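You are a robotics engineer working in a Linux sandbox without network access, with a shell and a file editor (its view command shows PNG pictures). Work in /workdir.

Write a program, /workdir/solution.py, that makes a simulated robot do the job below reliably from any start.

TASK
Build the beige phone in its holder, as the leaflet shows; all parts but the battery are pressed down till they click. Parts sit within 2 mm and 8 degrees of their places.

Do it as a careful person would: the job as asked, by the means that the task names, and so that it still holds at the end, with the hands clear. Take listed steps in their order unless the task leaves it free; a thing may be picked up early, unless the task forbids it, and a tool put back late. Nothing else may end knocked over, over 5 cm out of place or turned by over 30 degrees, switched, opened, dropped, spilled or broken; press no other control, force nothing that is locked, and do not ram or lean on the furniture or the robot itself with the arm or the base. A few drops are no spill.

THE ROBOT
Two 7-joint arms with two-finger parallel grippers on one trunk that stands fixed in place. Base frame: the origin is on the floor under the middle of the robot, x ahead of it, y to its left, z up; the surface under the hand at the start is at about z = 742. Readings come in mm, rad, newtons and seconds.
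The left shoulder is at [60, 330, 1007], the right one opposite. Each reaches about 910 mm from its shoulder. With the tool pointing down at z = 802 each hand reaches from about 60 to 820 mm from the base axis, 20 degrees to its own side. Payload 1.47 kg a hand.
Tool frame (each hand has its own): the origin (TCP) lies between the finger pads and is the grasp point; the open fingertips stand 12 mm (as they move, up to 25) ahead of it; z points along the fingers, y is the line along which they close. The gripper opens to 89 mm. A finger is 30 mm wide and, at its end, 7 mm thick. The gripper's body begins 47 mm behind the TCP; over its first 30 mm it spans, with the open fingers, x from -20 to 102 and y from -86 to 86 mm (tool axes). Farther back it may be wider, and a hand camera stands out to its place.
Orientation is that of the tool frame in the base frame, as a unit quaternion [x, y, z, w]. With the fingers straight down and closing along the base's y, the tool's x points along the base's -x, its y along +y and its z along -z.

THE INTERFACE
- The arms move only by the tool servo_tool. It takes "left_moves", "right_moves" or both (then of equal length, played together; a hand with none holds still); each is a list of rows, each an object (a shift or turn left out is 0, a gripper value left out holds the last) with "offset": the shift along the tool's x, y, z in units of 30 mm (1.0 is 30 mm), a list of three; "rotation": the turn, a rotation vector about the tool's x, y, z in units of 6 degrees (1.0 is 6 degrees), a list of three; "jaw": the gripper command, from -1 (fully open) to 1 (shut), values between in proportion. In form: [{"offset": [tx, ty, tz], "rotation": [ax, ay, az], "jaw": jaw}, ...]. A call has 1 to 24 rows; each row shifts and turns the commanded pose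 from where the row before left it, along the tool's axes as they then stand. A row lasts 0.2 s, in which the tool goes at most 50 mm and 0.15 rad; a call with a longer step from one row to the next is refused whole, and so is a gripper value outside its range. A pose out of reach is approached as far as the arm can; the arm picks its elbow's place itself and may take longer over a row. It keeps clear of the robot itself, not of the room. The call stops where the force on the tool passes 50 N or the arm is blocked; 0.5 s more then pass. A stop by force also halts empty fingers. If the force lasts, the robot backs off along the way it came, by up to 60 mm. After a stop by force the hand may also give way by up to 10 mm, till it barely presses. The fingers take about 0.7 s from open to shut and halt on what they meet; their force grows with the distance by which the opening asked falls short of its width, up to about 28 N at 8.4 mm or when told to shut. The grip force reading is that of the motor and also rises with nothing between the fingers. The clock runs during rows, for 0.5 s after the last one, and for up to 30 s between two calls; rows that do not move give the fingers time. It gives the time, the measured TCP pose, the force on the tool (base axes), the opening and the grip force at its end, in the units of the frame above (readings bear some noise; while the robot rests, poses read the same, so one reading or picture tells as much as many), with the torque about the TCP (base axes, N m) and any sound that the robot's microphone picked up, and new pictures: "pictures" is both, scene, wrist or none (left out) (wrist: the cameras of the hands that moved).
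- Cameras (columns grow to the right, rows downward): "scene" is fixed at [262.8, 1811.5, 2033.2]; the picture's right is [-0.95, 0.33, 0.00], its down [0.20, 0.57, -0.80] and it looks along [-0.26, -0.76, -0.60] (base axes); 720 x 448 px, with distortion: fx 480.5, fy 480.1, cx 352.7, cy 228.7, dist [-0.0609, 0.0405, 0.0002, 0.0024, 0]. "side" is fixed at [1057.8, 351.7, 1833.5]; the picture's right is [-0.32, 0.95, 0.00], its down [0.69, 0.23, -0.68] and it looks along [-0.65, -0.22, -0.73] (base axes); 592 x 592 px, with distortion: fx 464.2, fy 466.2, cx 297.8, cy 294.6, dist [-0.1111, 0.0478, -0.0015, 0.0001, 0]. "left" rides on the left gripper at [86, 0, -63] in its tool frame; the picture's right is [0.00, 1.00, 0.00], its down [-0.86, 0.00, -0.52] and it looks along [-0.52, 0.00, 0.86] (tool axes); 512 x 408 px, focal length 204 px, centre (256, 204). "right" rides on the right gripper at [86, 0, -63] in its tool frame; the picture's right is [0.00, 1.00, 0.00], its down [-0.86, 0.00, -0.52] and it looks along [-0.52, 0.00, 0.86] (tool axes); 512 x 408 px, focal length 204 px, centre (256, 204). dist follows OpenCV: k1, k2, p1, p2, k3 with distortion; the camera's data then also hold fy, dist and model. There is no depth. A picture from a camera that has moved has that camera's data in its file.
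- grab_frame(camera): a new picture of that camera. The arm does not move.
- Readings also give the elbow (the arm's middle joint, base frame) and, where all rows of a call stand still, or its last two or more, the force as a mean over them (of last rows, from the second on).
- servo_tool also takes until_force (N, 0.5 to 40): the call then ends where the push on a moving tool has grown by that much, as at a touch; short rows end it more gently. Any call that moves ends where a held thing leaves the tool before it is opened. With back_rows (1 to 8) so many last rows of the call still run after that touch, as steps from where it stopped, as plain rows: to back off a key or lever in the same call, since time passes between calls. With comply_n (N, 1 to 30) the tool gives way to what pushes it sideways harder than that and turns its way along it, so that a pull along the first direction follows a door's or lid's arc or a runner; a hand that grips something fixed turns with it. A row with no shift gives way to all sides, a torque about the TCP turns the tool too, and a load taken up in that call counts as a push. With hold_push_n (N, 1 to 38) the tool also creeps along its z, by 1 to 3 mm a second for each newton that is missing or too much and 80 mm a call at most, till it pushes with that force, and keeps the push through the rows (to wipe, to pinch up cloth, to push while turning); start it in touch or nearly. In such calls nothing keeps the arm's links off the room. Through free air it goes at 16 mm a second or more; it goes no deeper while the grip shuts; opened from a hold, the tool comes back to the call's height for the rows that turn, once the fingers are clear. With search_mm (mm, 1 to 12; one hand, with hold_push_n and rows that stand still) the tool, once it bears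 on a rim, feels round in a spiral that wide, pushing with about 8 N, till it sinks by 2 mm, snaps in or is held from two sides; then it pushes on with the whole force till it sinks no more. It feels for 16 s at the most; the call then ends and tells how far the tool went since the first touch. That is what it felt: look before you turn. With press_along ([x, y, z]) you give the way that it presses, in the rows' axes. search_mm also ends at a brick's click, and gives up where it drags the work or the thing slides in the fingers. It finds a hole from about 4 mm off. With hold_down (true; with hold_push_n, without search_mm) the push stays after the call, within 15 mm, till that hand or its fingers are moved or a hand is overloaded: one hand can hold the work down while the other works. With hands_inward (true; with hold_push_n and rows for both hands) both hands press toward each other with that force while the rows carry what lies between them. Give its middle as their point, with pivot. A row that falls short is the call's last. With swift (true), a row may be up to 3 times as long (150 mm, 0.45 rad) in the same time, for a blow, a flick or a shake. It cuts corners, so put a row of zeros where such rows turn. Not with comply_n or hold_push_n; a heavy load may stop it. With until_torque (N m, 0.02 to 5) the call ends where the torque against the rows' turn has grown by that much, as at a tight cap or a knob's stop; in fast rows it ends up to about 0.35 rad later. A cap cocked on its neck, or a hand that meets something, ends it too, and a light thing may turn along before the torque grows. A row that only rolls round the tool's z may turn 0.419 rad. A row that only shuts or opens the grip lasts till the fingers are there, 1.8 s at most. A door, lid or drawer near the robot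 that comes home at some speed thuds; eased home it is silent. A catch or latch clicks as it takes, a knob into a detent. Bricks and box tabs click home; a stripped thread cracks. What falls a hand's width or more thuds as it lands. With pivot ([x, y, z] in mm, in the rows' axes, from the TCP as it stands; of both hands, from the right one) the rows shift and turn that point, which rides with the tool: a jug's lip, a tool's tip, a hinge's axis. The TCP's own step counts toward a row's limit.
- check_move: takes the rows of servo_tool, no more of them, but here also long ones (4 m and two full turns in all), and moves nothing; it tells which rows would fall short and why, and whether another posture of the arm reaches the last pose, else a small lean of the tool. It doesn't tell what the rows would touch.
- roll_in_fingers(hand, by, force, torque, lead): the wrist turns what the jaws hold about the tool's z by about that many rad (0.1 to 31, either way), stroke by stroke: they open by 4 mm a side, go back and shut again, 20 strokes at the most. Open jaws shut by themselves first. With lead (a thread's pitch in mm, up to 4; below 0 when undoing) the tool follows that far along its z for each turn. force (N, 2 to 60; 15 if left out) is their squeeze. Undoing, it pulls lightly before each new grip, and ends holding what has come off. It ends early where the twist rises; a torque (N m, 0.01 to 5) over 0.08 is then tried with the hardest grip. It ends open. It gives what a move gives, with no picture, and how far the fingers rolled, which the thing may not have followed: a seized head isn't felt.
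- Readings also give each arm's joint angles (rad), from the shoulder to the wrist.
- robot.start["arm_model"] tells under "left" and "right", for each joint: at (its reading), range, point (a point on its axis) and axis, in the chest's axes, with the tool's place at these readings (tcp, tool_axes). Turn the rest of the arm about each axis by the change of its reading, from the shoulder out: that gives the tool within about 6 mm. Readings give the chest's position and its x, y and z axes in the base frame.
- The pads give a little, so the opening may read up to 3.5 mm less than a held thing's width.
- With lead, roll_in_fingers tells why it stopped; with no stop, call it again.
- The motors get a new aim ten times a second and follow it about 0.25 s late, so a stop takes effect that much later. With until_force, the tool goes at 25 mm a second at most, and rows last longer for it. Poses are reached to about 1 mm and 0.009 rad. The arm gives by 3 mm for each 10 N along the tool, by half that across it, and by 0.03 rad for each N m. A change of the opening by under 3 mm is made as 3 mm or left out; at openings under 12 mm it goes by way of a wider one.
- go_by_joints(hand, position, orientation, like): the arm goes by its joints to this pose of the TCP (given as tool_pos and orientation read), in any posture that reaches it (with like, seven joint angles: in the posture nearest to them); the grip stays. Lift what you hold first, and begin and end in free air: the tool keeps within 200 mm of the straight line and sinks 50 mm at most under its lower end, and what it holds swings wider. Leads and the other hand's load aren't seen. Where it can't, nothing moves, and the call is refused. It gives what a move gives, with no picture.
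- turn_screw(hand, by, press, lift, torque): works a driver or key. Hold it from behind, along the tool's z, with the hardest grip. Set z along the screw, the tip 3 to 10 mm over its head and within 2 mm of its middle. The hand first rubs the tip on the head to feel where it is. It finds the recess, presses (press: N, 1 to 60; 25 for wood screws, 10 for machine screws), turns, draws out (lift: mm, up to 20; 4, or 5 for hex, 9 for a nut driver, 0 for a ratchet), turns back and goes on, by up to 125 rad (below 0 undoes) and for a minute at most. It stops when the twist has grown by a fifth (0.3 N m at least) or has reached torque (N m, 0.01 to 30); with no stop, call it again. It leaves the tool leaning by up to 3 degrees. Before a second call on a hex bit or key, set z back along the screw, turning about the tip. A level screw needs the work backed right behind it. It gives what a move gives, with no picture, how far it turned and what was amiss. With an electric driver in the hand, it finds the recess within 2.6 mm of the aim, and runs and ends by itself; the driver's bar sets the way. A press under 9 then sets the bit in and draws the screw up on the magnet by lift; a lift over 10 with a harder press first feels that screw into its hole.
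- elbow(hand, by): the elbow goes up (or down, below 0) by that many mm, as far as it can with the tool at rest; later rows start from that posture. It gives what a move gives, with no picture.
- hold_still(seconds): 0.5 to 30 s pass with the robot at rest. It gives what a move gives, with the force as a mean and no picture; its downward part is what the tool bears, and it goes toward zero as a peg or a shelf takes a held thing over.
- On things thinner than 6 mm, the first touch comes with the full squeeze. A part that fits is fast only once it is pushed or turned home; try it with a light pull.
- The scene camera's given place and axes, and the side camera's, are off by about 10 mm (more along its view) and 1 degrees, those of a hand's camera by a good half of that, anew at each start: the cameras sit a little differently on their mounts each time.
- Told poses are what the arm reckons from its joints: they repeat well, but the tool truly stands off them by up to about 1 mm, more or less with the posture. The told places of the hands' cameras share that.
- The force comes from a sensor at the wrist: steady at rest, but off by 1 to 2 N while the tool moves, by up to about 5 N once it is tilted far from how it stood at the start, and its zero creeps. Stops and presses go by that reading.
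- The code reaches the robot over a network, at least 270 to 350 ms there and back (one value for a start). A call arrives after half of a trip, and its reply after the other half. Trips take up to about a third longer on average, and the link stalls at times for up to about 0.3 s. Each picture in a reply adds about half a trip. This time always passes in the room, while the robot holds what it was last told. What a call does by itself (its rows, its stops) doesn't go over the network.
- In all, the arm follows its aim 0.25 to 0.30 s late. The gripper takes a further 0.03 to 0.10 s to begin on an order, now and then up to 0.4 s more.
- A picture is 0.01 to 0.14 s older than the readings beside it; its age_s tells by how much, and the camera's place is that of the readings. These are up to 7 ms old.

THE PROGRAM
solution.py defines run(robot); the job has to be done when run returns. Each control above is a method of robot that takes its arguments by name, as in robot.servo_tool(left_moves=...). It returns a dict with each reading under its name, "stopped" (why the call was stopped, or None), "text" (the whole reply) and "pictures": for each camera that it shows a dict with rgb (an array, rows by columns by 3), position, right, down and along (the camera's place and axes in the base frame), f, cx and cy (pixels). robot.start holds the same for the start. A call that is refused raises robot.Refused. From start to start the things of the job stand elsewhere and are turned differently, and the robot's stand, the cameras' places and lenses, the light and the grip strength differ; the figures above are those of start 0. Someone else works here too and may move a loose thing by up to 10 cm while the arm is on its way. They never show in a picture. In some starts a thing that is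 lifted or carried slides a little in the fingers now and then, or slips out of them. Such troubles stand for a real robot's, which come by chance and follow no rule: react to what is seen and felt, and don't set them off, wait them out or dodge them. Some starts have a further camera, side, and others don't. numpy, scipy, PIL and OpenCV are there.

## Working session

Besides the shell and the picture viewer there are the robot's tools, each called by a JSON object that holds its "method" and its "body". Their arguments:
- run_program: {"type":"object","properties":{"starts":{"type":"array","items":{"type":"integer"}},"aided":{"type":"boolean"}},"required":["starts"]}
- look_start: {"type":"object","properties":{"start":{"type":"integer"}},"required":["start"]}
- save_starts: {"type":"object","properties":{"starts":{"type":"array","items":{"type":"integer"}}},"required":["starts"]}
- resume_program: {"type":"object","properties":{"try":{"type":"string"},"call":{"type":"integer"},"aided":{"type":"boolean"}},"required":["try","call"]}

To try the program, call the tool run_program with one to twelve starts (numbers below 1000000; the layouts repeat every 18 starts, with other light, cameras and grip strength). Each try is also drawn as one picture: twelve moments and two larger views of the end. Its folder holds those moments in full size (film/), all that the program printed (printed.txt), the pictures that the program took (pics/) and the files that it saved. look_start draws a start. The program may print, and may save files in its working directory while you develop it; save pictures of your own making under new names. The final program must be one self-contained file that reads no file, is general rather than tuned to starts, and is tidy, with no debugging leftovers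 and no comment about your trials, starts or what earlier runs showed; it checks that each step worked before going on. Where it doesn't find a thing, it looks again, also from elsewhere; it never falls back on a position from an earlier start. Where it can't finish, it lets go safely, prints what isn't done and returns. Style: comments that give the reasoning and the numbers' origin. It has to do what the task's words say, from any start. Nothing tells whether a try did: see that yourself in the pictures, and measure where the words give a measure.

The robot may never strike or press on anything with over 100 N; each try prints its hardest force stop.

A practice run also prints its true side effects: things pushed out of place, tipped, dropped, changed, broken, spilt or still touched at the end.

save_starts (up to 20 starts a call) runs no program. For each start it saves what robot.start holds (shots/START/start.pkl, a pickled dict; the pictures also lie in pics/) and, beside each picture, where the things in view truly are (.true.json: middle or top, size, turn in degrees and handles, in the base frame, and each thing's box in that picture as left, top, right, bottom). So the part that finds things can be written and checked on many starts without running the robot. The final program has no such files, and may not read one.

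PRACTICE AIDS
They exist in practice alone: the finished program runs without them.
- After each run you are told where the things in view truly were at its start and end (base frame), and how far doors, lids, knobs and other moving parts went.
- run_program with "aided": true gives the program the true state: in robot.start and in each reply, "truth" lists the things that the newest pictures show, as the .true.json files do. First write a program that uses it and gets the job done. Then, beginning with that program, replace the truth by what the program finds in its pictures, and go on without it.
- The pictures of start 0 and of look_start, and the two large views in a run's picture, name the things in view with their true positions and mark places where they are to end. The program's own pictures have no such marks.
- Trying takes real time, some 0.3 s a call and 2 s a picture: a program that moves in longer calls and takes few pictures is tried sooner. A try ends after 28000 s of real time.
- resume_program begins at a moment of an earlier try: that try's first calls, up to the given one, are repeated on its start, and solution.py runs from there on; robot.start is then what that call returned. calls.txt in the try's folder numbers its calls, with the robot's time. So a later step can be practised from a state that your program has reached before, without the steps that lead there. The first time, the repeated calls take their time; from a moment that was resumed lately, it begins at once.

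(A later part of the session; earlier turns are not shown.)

```bash
cd /workdir; wc -l src/*; cat mk.sh; ls runs | tail -20
```

```text
   163 src/a_geom.py
   185 src/b_arm.py
   196 src/d_models.py
   172 src/e_vision.py
    98 src/e_zparts.py
   183 src/f_search.py
   126 src/f_zframe.py
   344 src/g_plan.py
   447 src/h_job.py
  1914 total
#!/bin/bash
# mk.sh FILES: development build. mk.sh with no files: final build without the #D lines.
cd /workdir
if [ $# -eq 0 ]; then cat src/[a-y]_*.py | grep -v '#D$' > solution.py; else cat src/[a-y]_*.py "$@" > solution.py; fi
python3 -m py_compile solution.py && wc -l solution.py
009_start7
009_start9
010_start12
011_start12
012_start12
013_start12
014_start12
015_start12
016_start13
016_start16
017_start0
017_start4
018_start10
018_start13
018_start16
018_start4
018_start5
018_start6
019_start16
020_start4
```

```bash
cd /workdir; cat src/a_geom.py src/b_arm.py
```

```text
from collections import namedtuple

import cv2
import numpy as np
from scipy.optimize import least_squares
from scipy.spatial.transform import Rotation

# ---------------------------------------------------------------------------------------------
# Geometry. Lengths are mm and angles degrees. A pose is a 4 x 4 matrix.
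# All work is done in the phone's axes: x to the right and y to the cameras' end as the leaflet
# draws it, z up, and the origin on the mat under the middle of the phone.
# ---------------------------------------------------------------------------------------------
UP = np.array([0.0, 0.0, 1.0])


def turn(axes, *angles):
    """The rotation by these angles about these (moving) axes."""
    angles = np.stack(np.broadcast_arrays(*angles), -1)
    rotations = Rotation.from_euler(axes.upper(), angles.reshape(-1, len(axes)), degrees=True)
    return rotations.as_matrix().reshape(*angles.shape[:-1], 3, 3)


def pose(rotation=None, position=(0, 0, 0)):
    matrix = np.eye(4)
    matrix[:3, :3] = np.eye(3) if rotation is None else rotation
    matrix[:3, 3] = position
    return matrix


def carry(matrix, points):
    """Points of a pose's own frame in the frame that the pose is given in."""
    return np.asarray(points, float) @ matrix[:3, :3].T + matrix[:3, 3]


def inverse(matrix):
    return pose(matrix[:3, :3].T, -matrix[:3, :3].T @ matrix[:3, 3])


def poses_of(rotations, positions):
    """A stack of poses; the rotations and the positions are broadcast against each other."""
    shape = np.broadcast_shapes(np.shape(rotations)[:-2], np.shape(positions)[:-1])
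    stack = np.tile(np.eye(4), (*shape, 1, 1))
    stack[..., :3, :3], stack[..., :3, 3] = rotations, positions
    return stack.reshape(-1, 4, 4)


def carry_all(poses, points):
    """`carry` for a stack of poses: the result runs over poses, points and coordinates."""
    return (poses[:, :3, :3] @ np.transpose(points) + poses[:, :3, 3:]).transpose(0, 2, 1)


def shifted(matrix, by):
    matrix = matrix.copy()
    matrix[..., :3, 3] += by
    return matrix


def wrap(angle, period=360.0):
    return (angle + period / 2) % period - period / 2


def bearing(vector):
    return np.degrees(np.arctan2(vector[..., 1], vector[..., 0]))


def towards(angle):
    return np.stack([np.cos(np.radians(angle)), np.sin(np.radians(angle)), 0.0 * angle], -1)


def distance(a, b):
    return np.linalg.norm(a[..., :3, 3] - b[..., :3, 3], axis=-1)


def combinations(*ranges):
    """Every combination of these values, as one flat array for each range."""
    return [grid.ravel() for grid in np.meshgrid(*ranges, indexing='ij')]


def angle_between(a, b):
    """The angle of the rotation from one pose to another."""
    return np.degrees(Rotation.from_matrix(a[:3, :3].T @ b[:3, :3]).magnitude())


def tilt_of(matrix):
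    return np.degrees(np.arccos(np.clip(matrix[..., 2, 2], -1, 1)))


def tool_turn(heading, lean=0.0, roll=0.0):
    """Fingers down, the camera's side of the hand toward `heading`. A positive lean raises that side."""
    return turn('zyx', heading, -lean, 180 + roll)


def tool_angles(matrix):
    """The heading, lean and roll that `tool_turn` takes."""
    lean, roll = np.arcsin(np.clip(matrix[..., 2, 0], -1, 1)), np.arctan2(-matrix[..., 2, 1], -matrix[..., 2, 2])
    return np.array([bearing(matrix[..., :3, 0]), np.degrees(lean), np.degrees(roll)])


# The hand, from the robot's description.
CAMERA_MOUNT = pose(np.array([[0, 1, 0], [-0.8558, 0, -0.5173], [-0.5173, 0, 0.8558]]).T, (86, 0, -63))
FULL_OPENING = 88.8
FINGER_HALF_WIDTH = 15.0
FINGER_THICKNESS = 7.0


def tip_depth(opening):
    """How far the fingertips stand ahead of the TCP. They swing on a 55 mm link: 12 mm open, 25 at most."""
    return np.sqrt(55.0 ** 2 - (35.5 - (FULL_OPENING - opening) / 2) ** 2) - 29.8


class Shot:
    """A picture of a hand's camera and the pose that the tool had."""

    def __init__(self, arm, picture, opening):
        self.arm, self.opening = arm, opening
        self.rgb = np.asarray(picture['rgb'])[..., :3]
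        self.focal = float(picture['f'])
        self.centre = np.array([picture['cx'], picture['cy']], np.float32) - 0.5
        axes = Rotation.from_matrix(np.array([picture['right'], picture['down'], picture['along']]).T)
        # The camera's told place has more digits than the tool's readings, so the tool's pose comes from it.
        self.tool_in_base = pose(axes.as_matrix(), picture['position']) @ inverse(CAMERA_MOUNT)

    @property
    def tool(self):
        return inverse(self.arm.origin) @ self.tool_in_base

    @property
    def camera(self):
        return self.tool @ self.arm.mount

    def pixels(self, points, camera=None):
        camera = self.camera if camera is None else camera
        local = (points - camera[:3, 3]) @ camera[:3, :3]
        return self.centre + self.focal * local[..., :2] / np.maximum(local[..., 2:], 1.0)

    def rays(self, pixels):
        """The pixels' rays in the camera's axes, 1 mm deep."""
        local = (np.asarray(pixels, float) - self.centre) / self.focal
        return np.concatenate([local, np.ones_like(local[..., :1])], -1)

    def on_level(self, pixels, level, camera=None):
        """Where the rays of these pixels meet a level plane."""
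        camera = self.camera if camera is None else camera
        rays = self.rays(pixels) @ camera[:3, :3].T
        return camera[:3, 3] + rays * (level - camera[2, 3]) / np.minimum(rays[..., 2:], -1e-3)


def sample(image, pixels, way=cv2.INTER_LINEAR):
    """The image's values at these pixels; 0 outside."""
    count = pixels.size // 2
    rows = np.zeros((count // 1024 + 1, 1024, 2), np.float32)  # OpenCV wants them as a picture
    rows.reshape(-1, 2)[:count] = pixels.reshape(-1, 2)
    values = cv2.remap(image, rows, None, way, borderMode=cv2.BORDER_CONSTANT)
    return values.reshape(-1, *image.shape[2:])[:count].reshape(pixels.shape[:-1] + image.shape[2:])


def level_grid(centre, half, step, level):
    """A square grid of points on a level plane; rows run along y and columns along x."""
    ticks = np.arange(-half, half + step / 2, step)
    x, y = np.meshgrid(centre[0] + ticks, centre[1] + ticks)
    return np.stack([x, y, np.full_like(x, level)], -1)


# ---------------------------------------------------------------------------------------------
# One arm
# ---------------------------------------------------------------------------------------------
TABLE_HEIGHT = 742.0             # the task's figure; calibration refines it
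WRIST_BEHIND_TCP = 247.0         # from the arm model: the sixth joint lies this far behind the TCP,
WRIST_OFFSET = 76.0              # and this far off the tool's axis
UPPER_ARM, FOREARM = 297.0, 351.0
STRETCH = 636.0                  # 12 mm short of the straight arm, where the elbow would lock
MOST_TWIST = 145.0               # the seventh joint goes to 175; the elbow's place may add the rest
ROWS_PER_CALL = 24
ROW_SHIFT, ROW_TURN = 30.0, 6.0  # the rows' units
TURN_STEP = 7.5                  # a row may turn by 8.6 degrees
FAST, STEADY, SLOW = 40.0, 20.0, 5.0  # mm a row: empty, with a part, and close to things
TOUCH = 4.0                      # N; the force reads up to 2 N off while the tool moves


class Trouble(Exception):
    """A step did not go as it should."""


class Arm:
    """Moves one hand and keeps its latest readings."""

    def __init__(self, robot, side):
        self.robot, self.side = robot, side
        model = robot.start['arm_model'][side]
        chest = pose(np.array(robot.start['chest axes']).T, robot.start['chest position'])
        self.shoulder_in_base = carry(chest, model['point'][0])
        self.shoulder_sense = np.sign(model['axis'][0][2])  # the two arms mirror each other
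        self.wrist_sense = -np.sign(np.dot(model['axis'][6], model['tool_axes'][2]))
        # Calibration finds these three for each arm, so that each arm's errors cancel in its own work.
        self.origin = pose(position=TABLE_HEIGHT * UP)  # the phone's axes in the base frame
        self.mount = CAMERA_MOUNT                       # the camera's pose in the tool
        self.white = np.ones(3, np.float32)             # the factors that take out the camera's colour cast
        self.clicks = 0
        self.load = None  # while it holds a part: the part, and its pose in the tool
        self.note(robot.start)

    @property
    def tool(self):
        return inverse(self.origin) @ self.tool_in_base

    @property
    def shoulder(self):
        return carry(inverse(self.origin), self.shoulder_in_base)

    def note(self, reply):
        side = self.side
        self.tool_in_base = pose(Rotation.from_quat(reply[side + '_orientation']).as_matrix(),
                                 reply[side + '_tool_pos'])
        self.opening = reply[side + '_gripper_width']
        self.joints = np.degrees(reply[side + '_joint angles'])
        self.clicks += 'snap' in str(reply.get('heard'))
        log_reply(self, reply)  #D
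        return reply

    def servo(self, rows, **options):
        return self.note(self.robot.servo_tool(**{self.side + '_moves': rows}, **options))

    def look(self):
        """A picture at rest; pictures lag the readings, so the arm stands still first."""
        picture = self.servo([{}], pictures='wrist')['pictures'][self.side]
        shot = Shot(self, picture, self.opening)
        self.tool_in_base = shot.tool_in_base
        log_shot(shot, picture)  #D
        return shot

    def feel(self, shift=(0, 0, 0)):
        """Shifts the tool a little and returns the mean force on it once it stands."""
        row = {'offset': (np.dot(shift, self.tool[:3, :3]) / ROW_SHIFT).tolist()}
        reply = self.servo([row, {}, {}, {}])
        return np.dot(reply.get(self.side + '_mean force', reply[self.side + '_force']), self.origin[:3, :3])

    def open_to(self, opening):
        self.servo([{'jaw': jaw_for(opening)}])

    def flanges(self, tools):
        """The sixth joint's foot on the tool's axis, from the shoulder."""
        return tools[..., :3, 3] - WRIST_BEHIND_TCP * tools[..., :3, 2] - self.shoulder

    def spare_reach(self, tools):
        """By how much the arm could stretch further at these poses."""
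        flange, axis = self.flanges(tools), tools[..., :3, 2]
        along = (flange * axis).sum(-1)
        return STRETCH - np.hypot(np.linalg.norm(flange - along[..., None] * axis, axis=-1) - WRIST_OFFSET, along)

    def twist(self, tools):
        """Roughly the seventh joint's angle: 0 with the camera's side away from the shoulder."""
        return wrap(bearing(tools[..., :3, 0]) - bearing(self.flanges(tools)))

    def strain(self, tools):
        """How awkward these poses are: 0 for easy ones, infinite for those that it cannot take."""
        flange, spare, twist = self.flanges(tools), self.spare_reach(tools), np.abs(self.twist(tools))
        span = np.maximum(STRETCH - spare, 100)
        # With the elbow up, the forearm's axis dips by this angle; it is set 13 degrees to the forearm's line.
        dip = (np.arccos(np.minimum((span ** 2 + FOREARM ** 2 - UPPER_ARM ** 2) / (2 * span * FOREARM), 1))
               - np.arctan2(flange[..., 2], span) + np.radians(13))
        # The wrist flips over where the tool leans out as far as the forearm does.
        outward, axis = towards(bearing(flange)), tools[..., :3, 2]
        bend = -(axis * outward).sum(-1) * np.sin(dip) - axis[..., 2] * np.cos(dip)
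        cost = ((np.maximum(twist - 100, 0) / 30) ** 2 + (np.maximum(0.25 - bend, 0) / 0.15) ** 2
                + (np.maximum(260 - span, 0) / 40) ** 2 + np.maximum(15 - spare, 0) / 30)
        return np.where((spare >= 0) & (twist <= MOST_TWIST), cost, np.inf)

    def rows_through(self, goals, step):
        rows, here = [], self.tool
        for goal in goals:
            move = inverse(here) @ goal
            spin = Rotation.from_matrix(move[:3, :3]).as_rotvec(degrees=True)
            count = max(1, int(np.ceil(max(distance(here, goal) / step, np.linalg.norm(spin) / TURN_STEP))))
            for i in range(count):
                shift = Rotation.from_rotvec(-spin * i / count, degrees=True).apply(move[:3, 3]) / count
                rows.append({'offset': (shift / ROW_SHIFT).tolist(), 'rotation': (spin / count / ROW_TURN).tolist()})
            here = goal
        return rows

    def follow(self, goals, step, opening=None, **options):
        """Goes through these poses along straight lines. Returns whether something stopped it."""
        rows = self.rows_through(goals, step)
        if opening is not None:
            rows[0]['jaw'] = jaw_for(opening)
        return any(self.servo(rows[first:first + ROWS_PER_CALL], **options)['stopped']
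                   for first in range(0, len(rows), ROWS_PER_CALL))

    def is_at(self, goal, within):
        return distance(self.tool, goal) < within and angle_between(self.tool, goal) < within

    def settle(self, goal):
        """Takes out what is left after a move; poses are reached to about 1 mm."""
        for _ in range(2):
            if not self.is_at(goal, 0.7):
                self.follow([goal], SLOW)

    def lower(self, goal):
        """Goes to the goal unless it touches something first. Returns how far above the goal it ended."""
        self.follow([goal], SLOW / 2, until_force=TOUCH)
        return self.tool[2, 3] - goal[2, 3]

    def rise(self, height):
        self.follow([shifted(self.tool, height * UP)], SLOW)

    def sweep_to(self, goal):
        """Poses along the straight line to the goal that turn the way round that the wrist can."""
        here = self.tool
        start = tool_angles(here)
        change = wrap(tool_angles(goal) - start)
        wrist = self.wrist_sense * self.joints[6]
        twist = wrist + wrap(self.twist(here) - wrist)
        change[0] = self.twist(goal) - twist + wrap(bearing(self.flanges(goal)) - bearing(self.flanges(here)))
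        count = int(np.ceil(max(distance(here, goal) / (FAST - 1), np.abs(change).sum() / (TURN_STEP - 0.1), 1)))
        shares = np.linspace(0, 1, count + 1)[:, None]
        angles = start + shares * change
        # A hand that turns while it leans far passes through the forearm's line, where the wrist flips over.
        turned = 2 * np.abs(angles[:, :1] - angles[[0, -1], 0])
        angles[:, 1] = np.minimum(angles[:, 1], np.maximum((angles[[0, -1], 1] - turned).max(1), 20))
        return poses_of(tool_turn(*angles.T), here[:3, 3] + shares * (goal - here)[:3, 3])

    def raise_elbow(self):
        """The elbow drifts aside as the hand turns, which uses up the range of the first and the last joint."""
        if abs(self.joints[2]) > 40 and self.joints[1] > 0:
            before = self.joints  #D
            try:
                self.note(self.robot.elbow(hand=self.side, by=150))
            except self.robot.Refused:
                pass  # it is as high as it goes
            log('elbow', self.side, before.round(), self.joints.round())  #D

    def unwind(self, goal):
        """Goes by the joints to this pose, with the elbow up and the wrist straight, if there is a way."""
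        goal = self.origin @ goal
        like = [self.shoulder_sense * bearing(goal[:3, 3] - self.shoulder_in_base), 20, 0, 110, 0, 55, 0]
        try:
            self.note(self.robot.go_by_joints(hand=self.side, position=goal[:3, 3].tolist(),
                                              orientation=Rotation.from_matrix(goal[:3, :3]).as_quat().tolist(),
                                              like=np.radians(like).tolist()))
        except self.robot.Refused:
            log('refused')  #D
            pass  # the straight moves that follow may still get there
        log('unwind', self.side, self.joints.round())  #D


def jaw_for(opening):
    return float(np.clip(1 - 2 * opening / FULL_OPENING, -1, 1))
```

```bash
cd /workdir; cat src/g_plan.py
```

```text
# ---------------------------------------------------------------------------------------------
# Planning. Each choice is made by trying many poses of the hand against a map of heights.
# Costs have no unit: 1 is a slight drawback, and 5 a serious one.
# ---------------------------------------------------------------------------------------------
LEAST_LEAN, MOST_LEAN = -30, 66  # beyond these the camera or the wrist meets the table
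MOST_DROP = 3.0                  # a part let go this far above its pocket still finds its way in
SURE_BITE = 4.0                  # heights are good to 1 mm, and the pads' last 1.5 mm slide off an edge
NEXT_KIT = [box(-420, -312, -204, -85, 0, 26, 'black'), box(-420, -312, -85, 42, 0, 15, 'black'),
            box(-420, -296, 42, 140, 0, 90, 'black')]  # what lies on the grey mat
GRIP_ROOM, RELEASE_ROOM = 8.0, 5.0  # how much wider than the part the fingers open
SQUEEZE = 5.0                    # closing this far past its width holds with 17 N; the full 28 N shoots thin parts out


def grid_points(*ranges):
    return np.stack(combinations(*ranges), 1)


BODY = np.concatenate([  # the palm, the camera, the wrist, and all places that the sixth joint may take
    grid_points([-20, 0, 20], np.linspace(-86, 86, 13), [-47]), grid_points([50, 75, 102], np.linspace(-40, 40, 5), [-47]),
    grid_points([115], np.linspace(-40, 40, 5), [-77]),
    *[towards(np.arange(0, 360, 30)) * (45, 60, 0) - back * UP for back in (77, 110, 150, 200)],
    towards(np.arange(0, 360, 20)) * (WRIST_OFFSET + 50) - WRIST_BEHIND_TCP * UP])


def finger_points(narrow, wide):
    """Points on the fingers, at all openings between these two."""
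    half, across = FINGER_HALF_WIDTH, np.linspace(narrow / 2, wide / 2 + FINGER_THICKNESS, 5 + int((wide - narrow) / 16))
    one = np.concatenate([
        grid_points(np.linspace(-half, half, 11), across, [0]), grid_points([-half, half], across[::2], [-3, -7, -12, -20]),
        *[grid_points([-half, 0, half], [wide / 2 + thickness], [-back]) for back, thickness in ((12, 9), (25, 16), (50, 45))]])
    return np.r_[one, one * (1, -1, 1)] + max(tip_depth(narrow), tip_depth(wide)) * UP


def cheapest(costs, further_costs, batch_size=1000):
    """The index and the value of the least sum. The further costs are dear, and are worked out only as needed."""
    order = np.argsort(costs)[:np.isfinite(costs).sum()]
    best, least = None, np.inf
    for first in range(0, len(order), batch_size):
        batch = order[first:first + batch_size]
        if costs[batch[0]] >= least:
            break
        sums = costs[batch] + further_costs(batch)
        if sums.min() < least:
            best, least = batch[sums.argmin()], sums.min()
    return best, least


def barred(wrong):
    return np.where(wrong, np.inf, 0.0)


class Room:
    """Where the hand may go among these things. The leaflet's foot is taken to stand at y = `leaflet`."""

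    def __init__(self, things, leaflet):
        heights = Heights([*things, (NEXT_KIT, np.eye(4))], BARE_BENCH)
        y = Heights.LOW[1] + Heights.STEP * np.arange(len(heights.map), dtype=np.float32)
        heights.map = np.maximum(heights.map, 1.75 * (y[:, None] - np.float32(leaflet)))  # it leans back by 30 degrees
        self.tight, self.easy, self.wide = (heights.grown(by) for by in (0.5, 2.0, 8.0))

    def body_cost(self, tools):
        gap = self.wide.gaps(tools, BODY)
        return barred(gap < 3) + np.maximum(12 - gap, 0) / 9

    def way(self, arm, goal, opening):
        """Poses that take the hand, and what it holds, up and across to above the goal."""
        points = np.r_[BODY, finger_points(*sorted((opening, arm.opening)))]
        if arm.load:
            points = np.r_[points, carry(arm.load[1], arm.load[0].fine.points)]
        way = arm.sweep_to(goal)
        for _ in range(3):
            beyond = np.maximum(-arm.spare_reach(way[1:-1]) - 3, 0)
            way[1:-1, :3, 3] -= beyond[:, None] * towards(bearing(arm.flanges(way[1:-1])))
            # It passes 12 mm over what is known, and over any part that may have come to lie in the way.
            gaps = np.minimum(self.wide.gaps(way, points), carry_all(way, points)[..., 2].min(1) - 16)
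            needed = way[:, 2, 3] + 12 - gaps
            # Humps only: it never dips between two things that it has to clear.
            humps = np.minimum(np.maximum.accumulate(needed), np.maximum.accumulate(needed[::-1])[::-1])
            way[:, 2, 3] = np.maximum(way[:, 2, 3], cv2.dilate(humps, np.ones(3)).ravel())
        return way

    def view_cost(self, tools):
        """Open fingers stay well above what is known, and above any part that may have come to lie there."""
        fingers = finger_points(FULL_OPENING, FULL_OPENING)
        return barred((self.wide.gaps(tools, np.r_[BODY, fingers]) < 10) | (carry_all(tools, fingers)[..., 2].min(1) < 22))

    def view_like(self, arm, camera, heading, lean):
        """The pose with the camera as nearly so as the arm can, and its cost."""
        back, up, aside, more, tilt = combinations(range(0, 330, 15), (0, 30, 60), range(-60, 61, 20), (0, 10, 20), range(0, 31, 6))
        outward = towards(bearing(camera - arm.shoulder))
        rotations = (Rotation.from_rotvec(np.cross(outward, UP) * tilt[:, None], degrees=True).as_matrix()
                     @ tool_turn(heading + aside, lean + more))
        tools = poses_of(rotations, camera + up[:, None] * UP - back[:, None] * outward - rotations @ arm.mount[:3, 3])
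        costs = back / 10 + up / 15 + np.abs(aside) / 15 + more / 8 + tilt / 10 + arm.strain(tools)
        best, cost = cheapest(costs, lambda batch: self.view_cost(tools[batch]))
        return tools[best], cost

    def close_view(self, arm, part, earlier):
        """The best pose for a close look at the part, from another side than the earlier ones, and its cost."""
        middle = carry(part.pose, part.middle)
        heading, lean, behind, height = combinations(range(0, 360, 20), (-24, -12, 0, 15, 30, 45), range(-50, 51, 10),
                                                     (55, 70, 85, 100, 120, 150, 190))
        lines = towards(heading) * np.tan(np.radians(behind))[:, None] + UP  # from the part to the camera
        rotations, length = tool_turn(heading, lean), height * np.linalg.norm(lines, axis=1)
        tools = poses_of(rotations, middle + lines * height[:, None] - rotations @ arm.mount[:3, 3])
        # The picture runs from 14 degrees ahead of the tool's axis to the palm, 60 degrees behind it.
        spread = np.degrees(np.arctan((0.4 * part.size[:2].max() + 10) / length))
        costs = barred((behind + lean < spread - 14) | (behind + lean > 60 - spread)) + length / 25 + arm.strain(tools)
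        costs += np.abs(arm.twist(tools) - arm.twist(arm.tool)) / 120
        if abs(middle[0]) < 50 and abs(middle[1]) < 100 and middle[2] < 20:  # on the holder, its dark sides show best
            costs += np.maximum(40 - np.abs(behind), 0) / 8 + np.abs(np.cos(np.radians(heading))) * (abs(middle[1]) < 80)
        else:
            costs += np.maximum(np.abs(behind) - (30 if earlier else 5), 0) / 12
        for shot in earlier:
            other = shot.camera[:3, 3] - middle
            cosine = lines @ other / np.linalg.norm(lines, axis=1) / np.linalg.norm(other)
            costs += np.maximum(40 - np.degrees(np.arccos(np.clip(cosine, -1, 1))), 0) / 5
        rays = middle + lines[:, None] * np.arange(3, 40, 2)[:, None]
        costs += 5 * (self.easy.at(rays) > rays[..., 2]).any(1)
        best, cost = cheapest(costs, lambda batch: self.view_cost(tools[batch]))
        return tools[best], cost

    def press_pose(self, arm, spot, radius, whim=0.0):
        """The best pose with the shut fingertips on this spot of a top, and its cost. `whim` varies the choice."""
        tilts = [(0, 0)] + [pair for tilt in (2, 4, 6, 9, 14, 20) for pair in ((tilt, 0), (0, tilt), (0, -tilt))]
        heading, tilt, x, y = combinations(range(0, 360, 15), range(len(tilts)), (0, 5, -5, 9, -9, 12, -12, -14),
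                                           (0, 2.5, -2.5, 4.5, -4.5, 6, -6))
        lean, roll = np.array(tilts)[tilt].T
        # Tilted fingertips bear beside the spot: with their lower edge, or on the rim of a small top.
        aside = np.minimum((lean > 0) * (FINGER_HALF_WIDTH + x) + (roll != 0) * (FINGER_THICKNESS - y * np.sign(roll)), radius)
        costs = ((x / (9 + radius)) ** 4 + (y / (1.5 + radius)) ** 4 + np.abs(x) / 50 + np.abs(y) / 20
                 + (lean + np.abs(roll)) / 3 + aside / 3 + whim * RANDOM.random(8)[heading // 45])
        rotations = tool_turn(heading, lean, roll)
        tools = poses_of(rotations, spot - np.einsum('hij,hj->hi', rotations, np.c_[x, y, np.full(len(x), tip_depth(0))]))
        costs += arm.strain(tools) + np.abs(arm.twist(tools) - arm.twist(arm.tool)) / 180
        fingers = finger_points(0, 0)

        def clearance(batch):
            return (barred(self.tight.gaps(tools[batch], fingers) < 0.3) + self.body_cost(tools[batch])
                    + 2 * (self.easy.gaps(tools[batch], fingers) < 0.3) + 0.3 * (self.wide.gaps(tools[batch], fingers) < 0.3))

        best, cost = cheapest(costs, clearance)
        return tools[best], cost


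class Grips:
    """The ways to take a part as it lies by one pair of faces: poses of the tool in the part's axes, with costs.

    The fingers may come `askew` to the faces by some degrees; as they close, they turn the part to `self.pose`."""

    def __init__(self, part, faces, room, askew=0):
        self.part, self.width, self.room = part, faces.width, room
        centre = pose(None, carry(part.pose, (faces.x, faces.y, 0)))
        self.pose = centre @ pose(turn('z', askew)) @ inverse(centre) @ part.pose
        height, tip = faces.top - faces.foot, tip_depth(faces.width)
        spots = grid_points(np.linspace(-0.45, 0.45, 9) * faces.length, [0], np.linspace(-0.42, 0.42, 6) * height)
        middle = pose(turn('z', faces.angle + 90), (faces.x, faces.y, (faces.foot + faces.top) / 2))
        along, depth = combinations(np.arange(-21, 21.1, 1.5), np.arange(-4, 12, 0.5))
        tools, costs, self.slant = [np.zeros((0, 4, 4))], [np.zeros(0)], 0.0
        for heading, pitch in zip(*combinations((0, 180), range(0, 360, 3))):
            rotation = tool_turn(heading, pitch)
            world = (self.pose @ middle)[:3, :3] @ rotation
            _, lean, roll = tool_angles(world)
            if world[2, 2] > 0 or not LEAST_LEAN <= lean <= MOST_LEAN or abs(world[2, 1]) > 0.62 or (abs(lean) > 16 and pitch % 6):
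                continue
            # The share of the faces that lies well inside the pads, against what a sure grip needs.
            x, _, z = (spots @ rotation).T
            beside, ahead = FINGER_HALF_WIDTH - np.abs(x + along[:, None]), depth[:, None] - z
            cover = np.clip(np.minimum(beside, ahead) / 1.5, 0, 1).mean(1) * faces.length * height
            cover = np.clip(cover / (min(faces.length, 12) * min(height, 3)), 0.1, 1)
            bite = np.minimum(2 * beside, ahead).max(1) + 0.08 * height
            # Reaching far past the faces' lower edge gains nothing.
            down = -world[2]
            past = FINGER_HALF_WIDTH * abs(down[0]) - along * down[0] + depth * down[2] - (x * down[0] + z * down[2]).max()
            kept = (cover > 0.2) & (bite > 1.2) & (past < 5)
            tools.append(middle @ poses_of(rotation, -np.c_[along, 0 * along, tip - depth][kept] @ rotation.T))
            costs.append((2 / cover - 2 + (np.maximum(SURE_BITE - bite, 0) / 1.2) ** 2 + np.maximum(past - 3, 0) / 5
                          + np.abs(along) / 40 + abs(lean) / 40 + abs(roll) / 20 + faces.cost)[kept])
            self.slant = abs(world[2, 1])
        self.tools, self.costs = np.concatenate(tools), np.concatenate(costs)
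        self.opening = min(self.width + GRIP_ROOM * (1 + self.slant) + (self.width / 200 + 0.6) * abs(askew), FULL_OPENING)
        corners = grid_points([-FINGER_HALF_WIDTH, FINGER_HALF_WIDTH], [-self.width / 2 - 1, self.width / 2 + 1], [tip])
        kept = room.tight.gaps(self.pose @ self.tools, corners) > -0.3
        self.tools, self.costs = self.tools[kept], self.costs[kept]
        self.crowding = np.full(len(self.tools), np.nan)

    def pick_costs(self, indices):
        """What the things round the part add to the costs of these grips."""
        new = np.unique(indices[np.isnan(self.crowding[indices])])
        tools, fingers = self.pose @ self.tools[new], finger_points(self.width, self.opening)
        if len(new):
            self.crowding[new] = (barred(self.room.tight.gaps(tools, fingers) < -0.3) + self.room.body_cost(tools)
                                  + 2 * (self.room.easy.gaps(tools, fingers) < -0.3))
        return self.crowding[indices]


# A way to move a part: the tool's pose in the part's axes, and the part's first and last pose. A shove has no width.
Move = namedtuple('Move', 'cost arm width opening grip start goal to_place', defaults=[None] * 7)
NO_MOVE = Move(np.inf)


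def move_to_place(grips, arm, room):
    """The best way for this arm to take the part straight to its place with one of these grips."""
    part = grips.part
    goals = part.rest @ poses_of(turn('z', np.arange(0, 360, max(part.period, 30))), np.zeros(3))
    which, goal = combinations(np.arange(len(grips.tools)), np.arange(len(goals)))
    tools = goals[goal] @ grips.tools[which]
    lean = tool_angles(tools)[1]
    costs = ((grips.costs + arm.strain(grips.pose @ grips.tools))[which] + arm.strain(tools) + np.abs(lean) / 30
             + barred(tools[:, 2, 2] > 0))
    fingers = finger_points(grips.width, grips.width + RELEASE_ROOM)

    def drop(heights, batch):
        return np.maximum(-heights.gaps(tools[batch], fingers), 0)

    def clearance(batch):
        tight = drop(room.tight, batch)
        return (grips.pick_costs(which[batch]) + barred(tight > MOST_DROP) + 0.3 * tight
                + 0.3 * np.minimum(drop(room.easy, batch), 5) + room.body_cost(tools[batch]))

    best, cost = cheapest(costs, clearance)
    if best is None:
        return NO_MOVE
    return Move(cost, arm, grips.width, grips.opening, grips.tools[which[best]], grips.pose,
                shifted(goals[goal[best]], drop(room.tight, [best]) * UP), True)


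def move_to_mat(grips, arm, spots, upper):
    """The best way for this arm to lay the part on the mat with this axis of it up."""
    part, room = grips.part, spots.room
    ups = upper @ grips.tools[:, :3, :3]
    if not len(ups) or abs(ups[0, 1]) > 0.3:
        return NO_MOVE
    wanted = np.degrees(np.arctan2(ups[:, 0], -ups[:, 2]))
    lean = np.clip(wanted, LEAST_LEAN, MOST_LEAN)
    # Let go aslant, a part falls onto its foot from up to 50 degrees off, but stays on a side only short of tipping.
    short = np.abs(wanted - lean) / (32 if upper[2] else 0.65 * np.degrees(np.arctan(part.size[2] / part.size[:2].min())))
    hands = poses_of(tool_turn(0, lean), np.zeros(3))
    held = hands @ np.linalg.inv(grips.tools)
    lowest = carry_all(held, part.rough.hull)[..., 2].min(1)
    tips = -FINGER_HALF_WIDTH * np.abs(np.sin(np.radians(lean))) - tip_depth(grips.width) * np.cos(np.radians(lean))
    drop = np.maximum(lowest - tips, 0)
    costs = (grips.costs + arm.strain(grips.pose @ grips.tools) + barred((short > 1.2) | (drop > 4))
             + 4 * short ** 2 + drop ** 2 / 4)
    x, y, heading = combinations(range(-230, 231, 15), range(-185, 126, 15), range(0, 360, 20))
    fingers = finger_points(grips.width, grips.opening)
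    for _ in range(6):
        best, cost = cheapest(costs, grips.pick_costs)
        if best is None:
            break
        lying = shifted(held[best], (drop[best] - lowest[best]) * UP - carry(held[best], part.middle) * (1, 1, 0))
        goals = poses_of(turn('z', heading), np.c_[x, y, 0 * x]) @ lying
        tools = goals @ grips.tools[best]
        spot, more = cheapest(
            arm.strain(tools) + distance(goals, part.pose) / 300 + spots.of_use(goals),
            lambda batch: spots.of_ground(goals[batch]) + room.body_cost(tools[batch])
            + (barred(room.easy.gaps(tools[batch], fingers) < -0.5) if part.small else 0))
        if spot is not None:
            return Move(cost + more, arm, grips.width, grips.opening, grips.tools[best], grips.pose, goals[spot], False)
        costs[np.abs(lean - lean[best]) < 4] = np.inf
    return NO_MOVE


def shove(part, arm, spots, room):
    """The best way for this arm to push the part to a good spot with the shut fingertips."""
    body, fingers = carry(part.pose, part.fine.points), finger_points(0, 0)
    middle, top, lengths = body.mean(0), body[:, 2].max(), np.arange(0, 76, 3)
    # A large part that stands on its side is pushed high up, the way that topples it onto its foot.
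    topple = not part.small and tilt_of(part.pose) > 60
    quarter, tilt, height, offset = combinations(range(0, 360, 90), (0, 15, 30, 45), top - np.arange(3, min(top, 20) + 1.1),
                                                 np.array([0, -0.25, 0.25]) * part.size[:2].min())
    best = NO_MOVE
    for way in range(0, 360, 15):
        axes = turn('z', way)  # ahead, aside, up
        path = poses_of(part.pose[:3, :3], part.pose[:3, 3] + lengths[:, None] * axes[:, 0])
        gaps = room.tight.gaps(path, part.rough.hull)
        ends = barred(np.minimum.accumulate(gaps) < min(gaps[0], 0) - 1.2) + lengths / 30
        if topple:
            ends += barred((lengths < 15) | (axes[:, 0] @ part.pose[:3, 2] > -0.8))
        else:
            ends += spots.of_use(path) + np.minimum(spots.of_ground(path), 10) + 5 * (np.abs(path[:, :2, 3] + (0, 25)) > (235, 165)).any(1)
        end = ends.argmin()
        if ends[end] >= best.cost:
            continue
        # The fingertips trail, and start 4 mm behind whatever of the part is high enough to meet them.
        rotations = turn('y', tilt) @ tool_turn(quarter)
        tips, points = fingers @ rotations.transpose(0, 2, 1), (body - middle * (1, 1, 0)) @ axes
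        lift = height - tips[..., 2].min(1)
        front = np.where(tips[..., 2] + lift[:, None] < top, tips[..., 0], -np.inf).max(1)
        abreast = np.abs(points[:, 1] - offset[:, None]) < tips[..., 1].max(1, keepdims=True)
        rear = np.where(abreast & (points[:, 2] > height[:, None] - 1), points[:, 0], 99).min(1)
        bite = np.where(abreast & (points[:, 0] < rear[:, None] + 6), points[:, 2], 0).max(1) - height
        starts = poses_of(axes @ rotations, np.c_[rear - 4 - front, offset, lift] @ axes.T + middle * (1, 1, 0))
        strokes = np.linspace(0, lengths[end] + 4, 3 + end // 2)[:, None] * axes[:, 0]
        costs = (ends[end] + barred(bite < 1.5) + np.abs(np.minimum(bite, 9) - (4.5 if topple else 9)) / 3 + tilt / 20
                 + 1.5 * (offset != 0) + 0.5 * (quarter % 180 == 0)
                 + np.maximum(arm.strain(starts), arm.strain(shifted(starts, strokes[-1]))))
        index, cost = cheapest(costs, lambda batch: np.max(
            [barred(room.easy.gaps(tools, fingers) < 0.7) + room.body_cost(tools)
             for tools in (shifted(starts[batch], stroke) for stroke in strokes)], 0), 20)
        if cost < best.cost:
            goal = shifted(part.pose, strokes[-1])
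            best = Move(cost, arm, None, 0, inverse(part.pose) @ starts[index], part.pose, goal, False)
    return best


class Spots:
    """Judges places on the mat to leave a part, if need be well away from something."""

    def __init__(self, part, arms, room, others, away_from=None):
        self.part, self.arms, self.room, self.away_from = part, arms, room, away_from
        # Other parts are drawn raised, so that they can be told from the pads.
        self.ground = Heights([(prisms, shifted(place, 20 * UP)) for prisms, place in others], BARE_BENCH).grown(6)
        reach = [arm.spare_reach(pose(tool_turn(0), part.rest[:3, 3])) for arm in arms]
        self.fitters = [arm for arm, spare in zip(arms, reach) if spare >= min(max(reach), 10)]
        margin = 16 if part.small else 4  # room for the fingers when it is taken up again
        self.footprint = grid_points(*[np.linspace(-1, 1, int(size / 8) + 5) * (size / 2 + margin) for size in part.size[:2]], [0])

    def righting_grips(self, goals):
        """For a part on its side, the tool's pose that starts the quarter turn onto its foot; else None."""
        if self.part.small and not self.part.upper_side(goals[0])[2]:
            return poses_of(tool_turn(bearing(goals[:, :3, 2]), -15), goals[:, :3, 3] + 25 * UP)

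    def of_use(self, goals):
        """The next step should be easy: righting it, or taking it to its place."""
        tools = self.righting_grips(goals)
        if tools is None:
            spare = np.max([arm.spare_reach(poses_of(tool_turn(0), goals[:, :3, 3])) for arm in self.fitters], 0)
            costs = np.maximum(40 - spare, 0) / 15 + np.abs(self.part.spin(goals)) / 120
        else:
            costs = np.min([np.minimum(arm.strain(tools), 8) for arm in self.arms], 0)
        if self.away_from:
            wanted = 20 if self.away_from is self.part else (self.away_from.size.max() + self.part.size.max()) / 2 + 25
            costs += np.maximum(wanted - distance(goals, self.away_from.pose), 0)
        return costs

    def of_ground(self, goals):
        """Bare mat is best; a large part may also lie on pads."""
        flat = poses_of(turn('z', bearing(goals[:, :3, 0])), goals[:, :3, :3] @ self.part.middle + goals[:, :3, 3])
        under, tools = self.ground.at(carry_all(flat, self.footprint)), self.righting_grips(goals)
        return (barred((under.max(1) > 7.5) | (under.min(1) < 0)) + 4 * (under > 1).mean(1)
                + (under.max(1) > 1) * (5 if self.part.small else 1) + (0 if tools is None else self.room.body_cost(tools)))
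```

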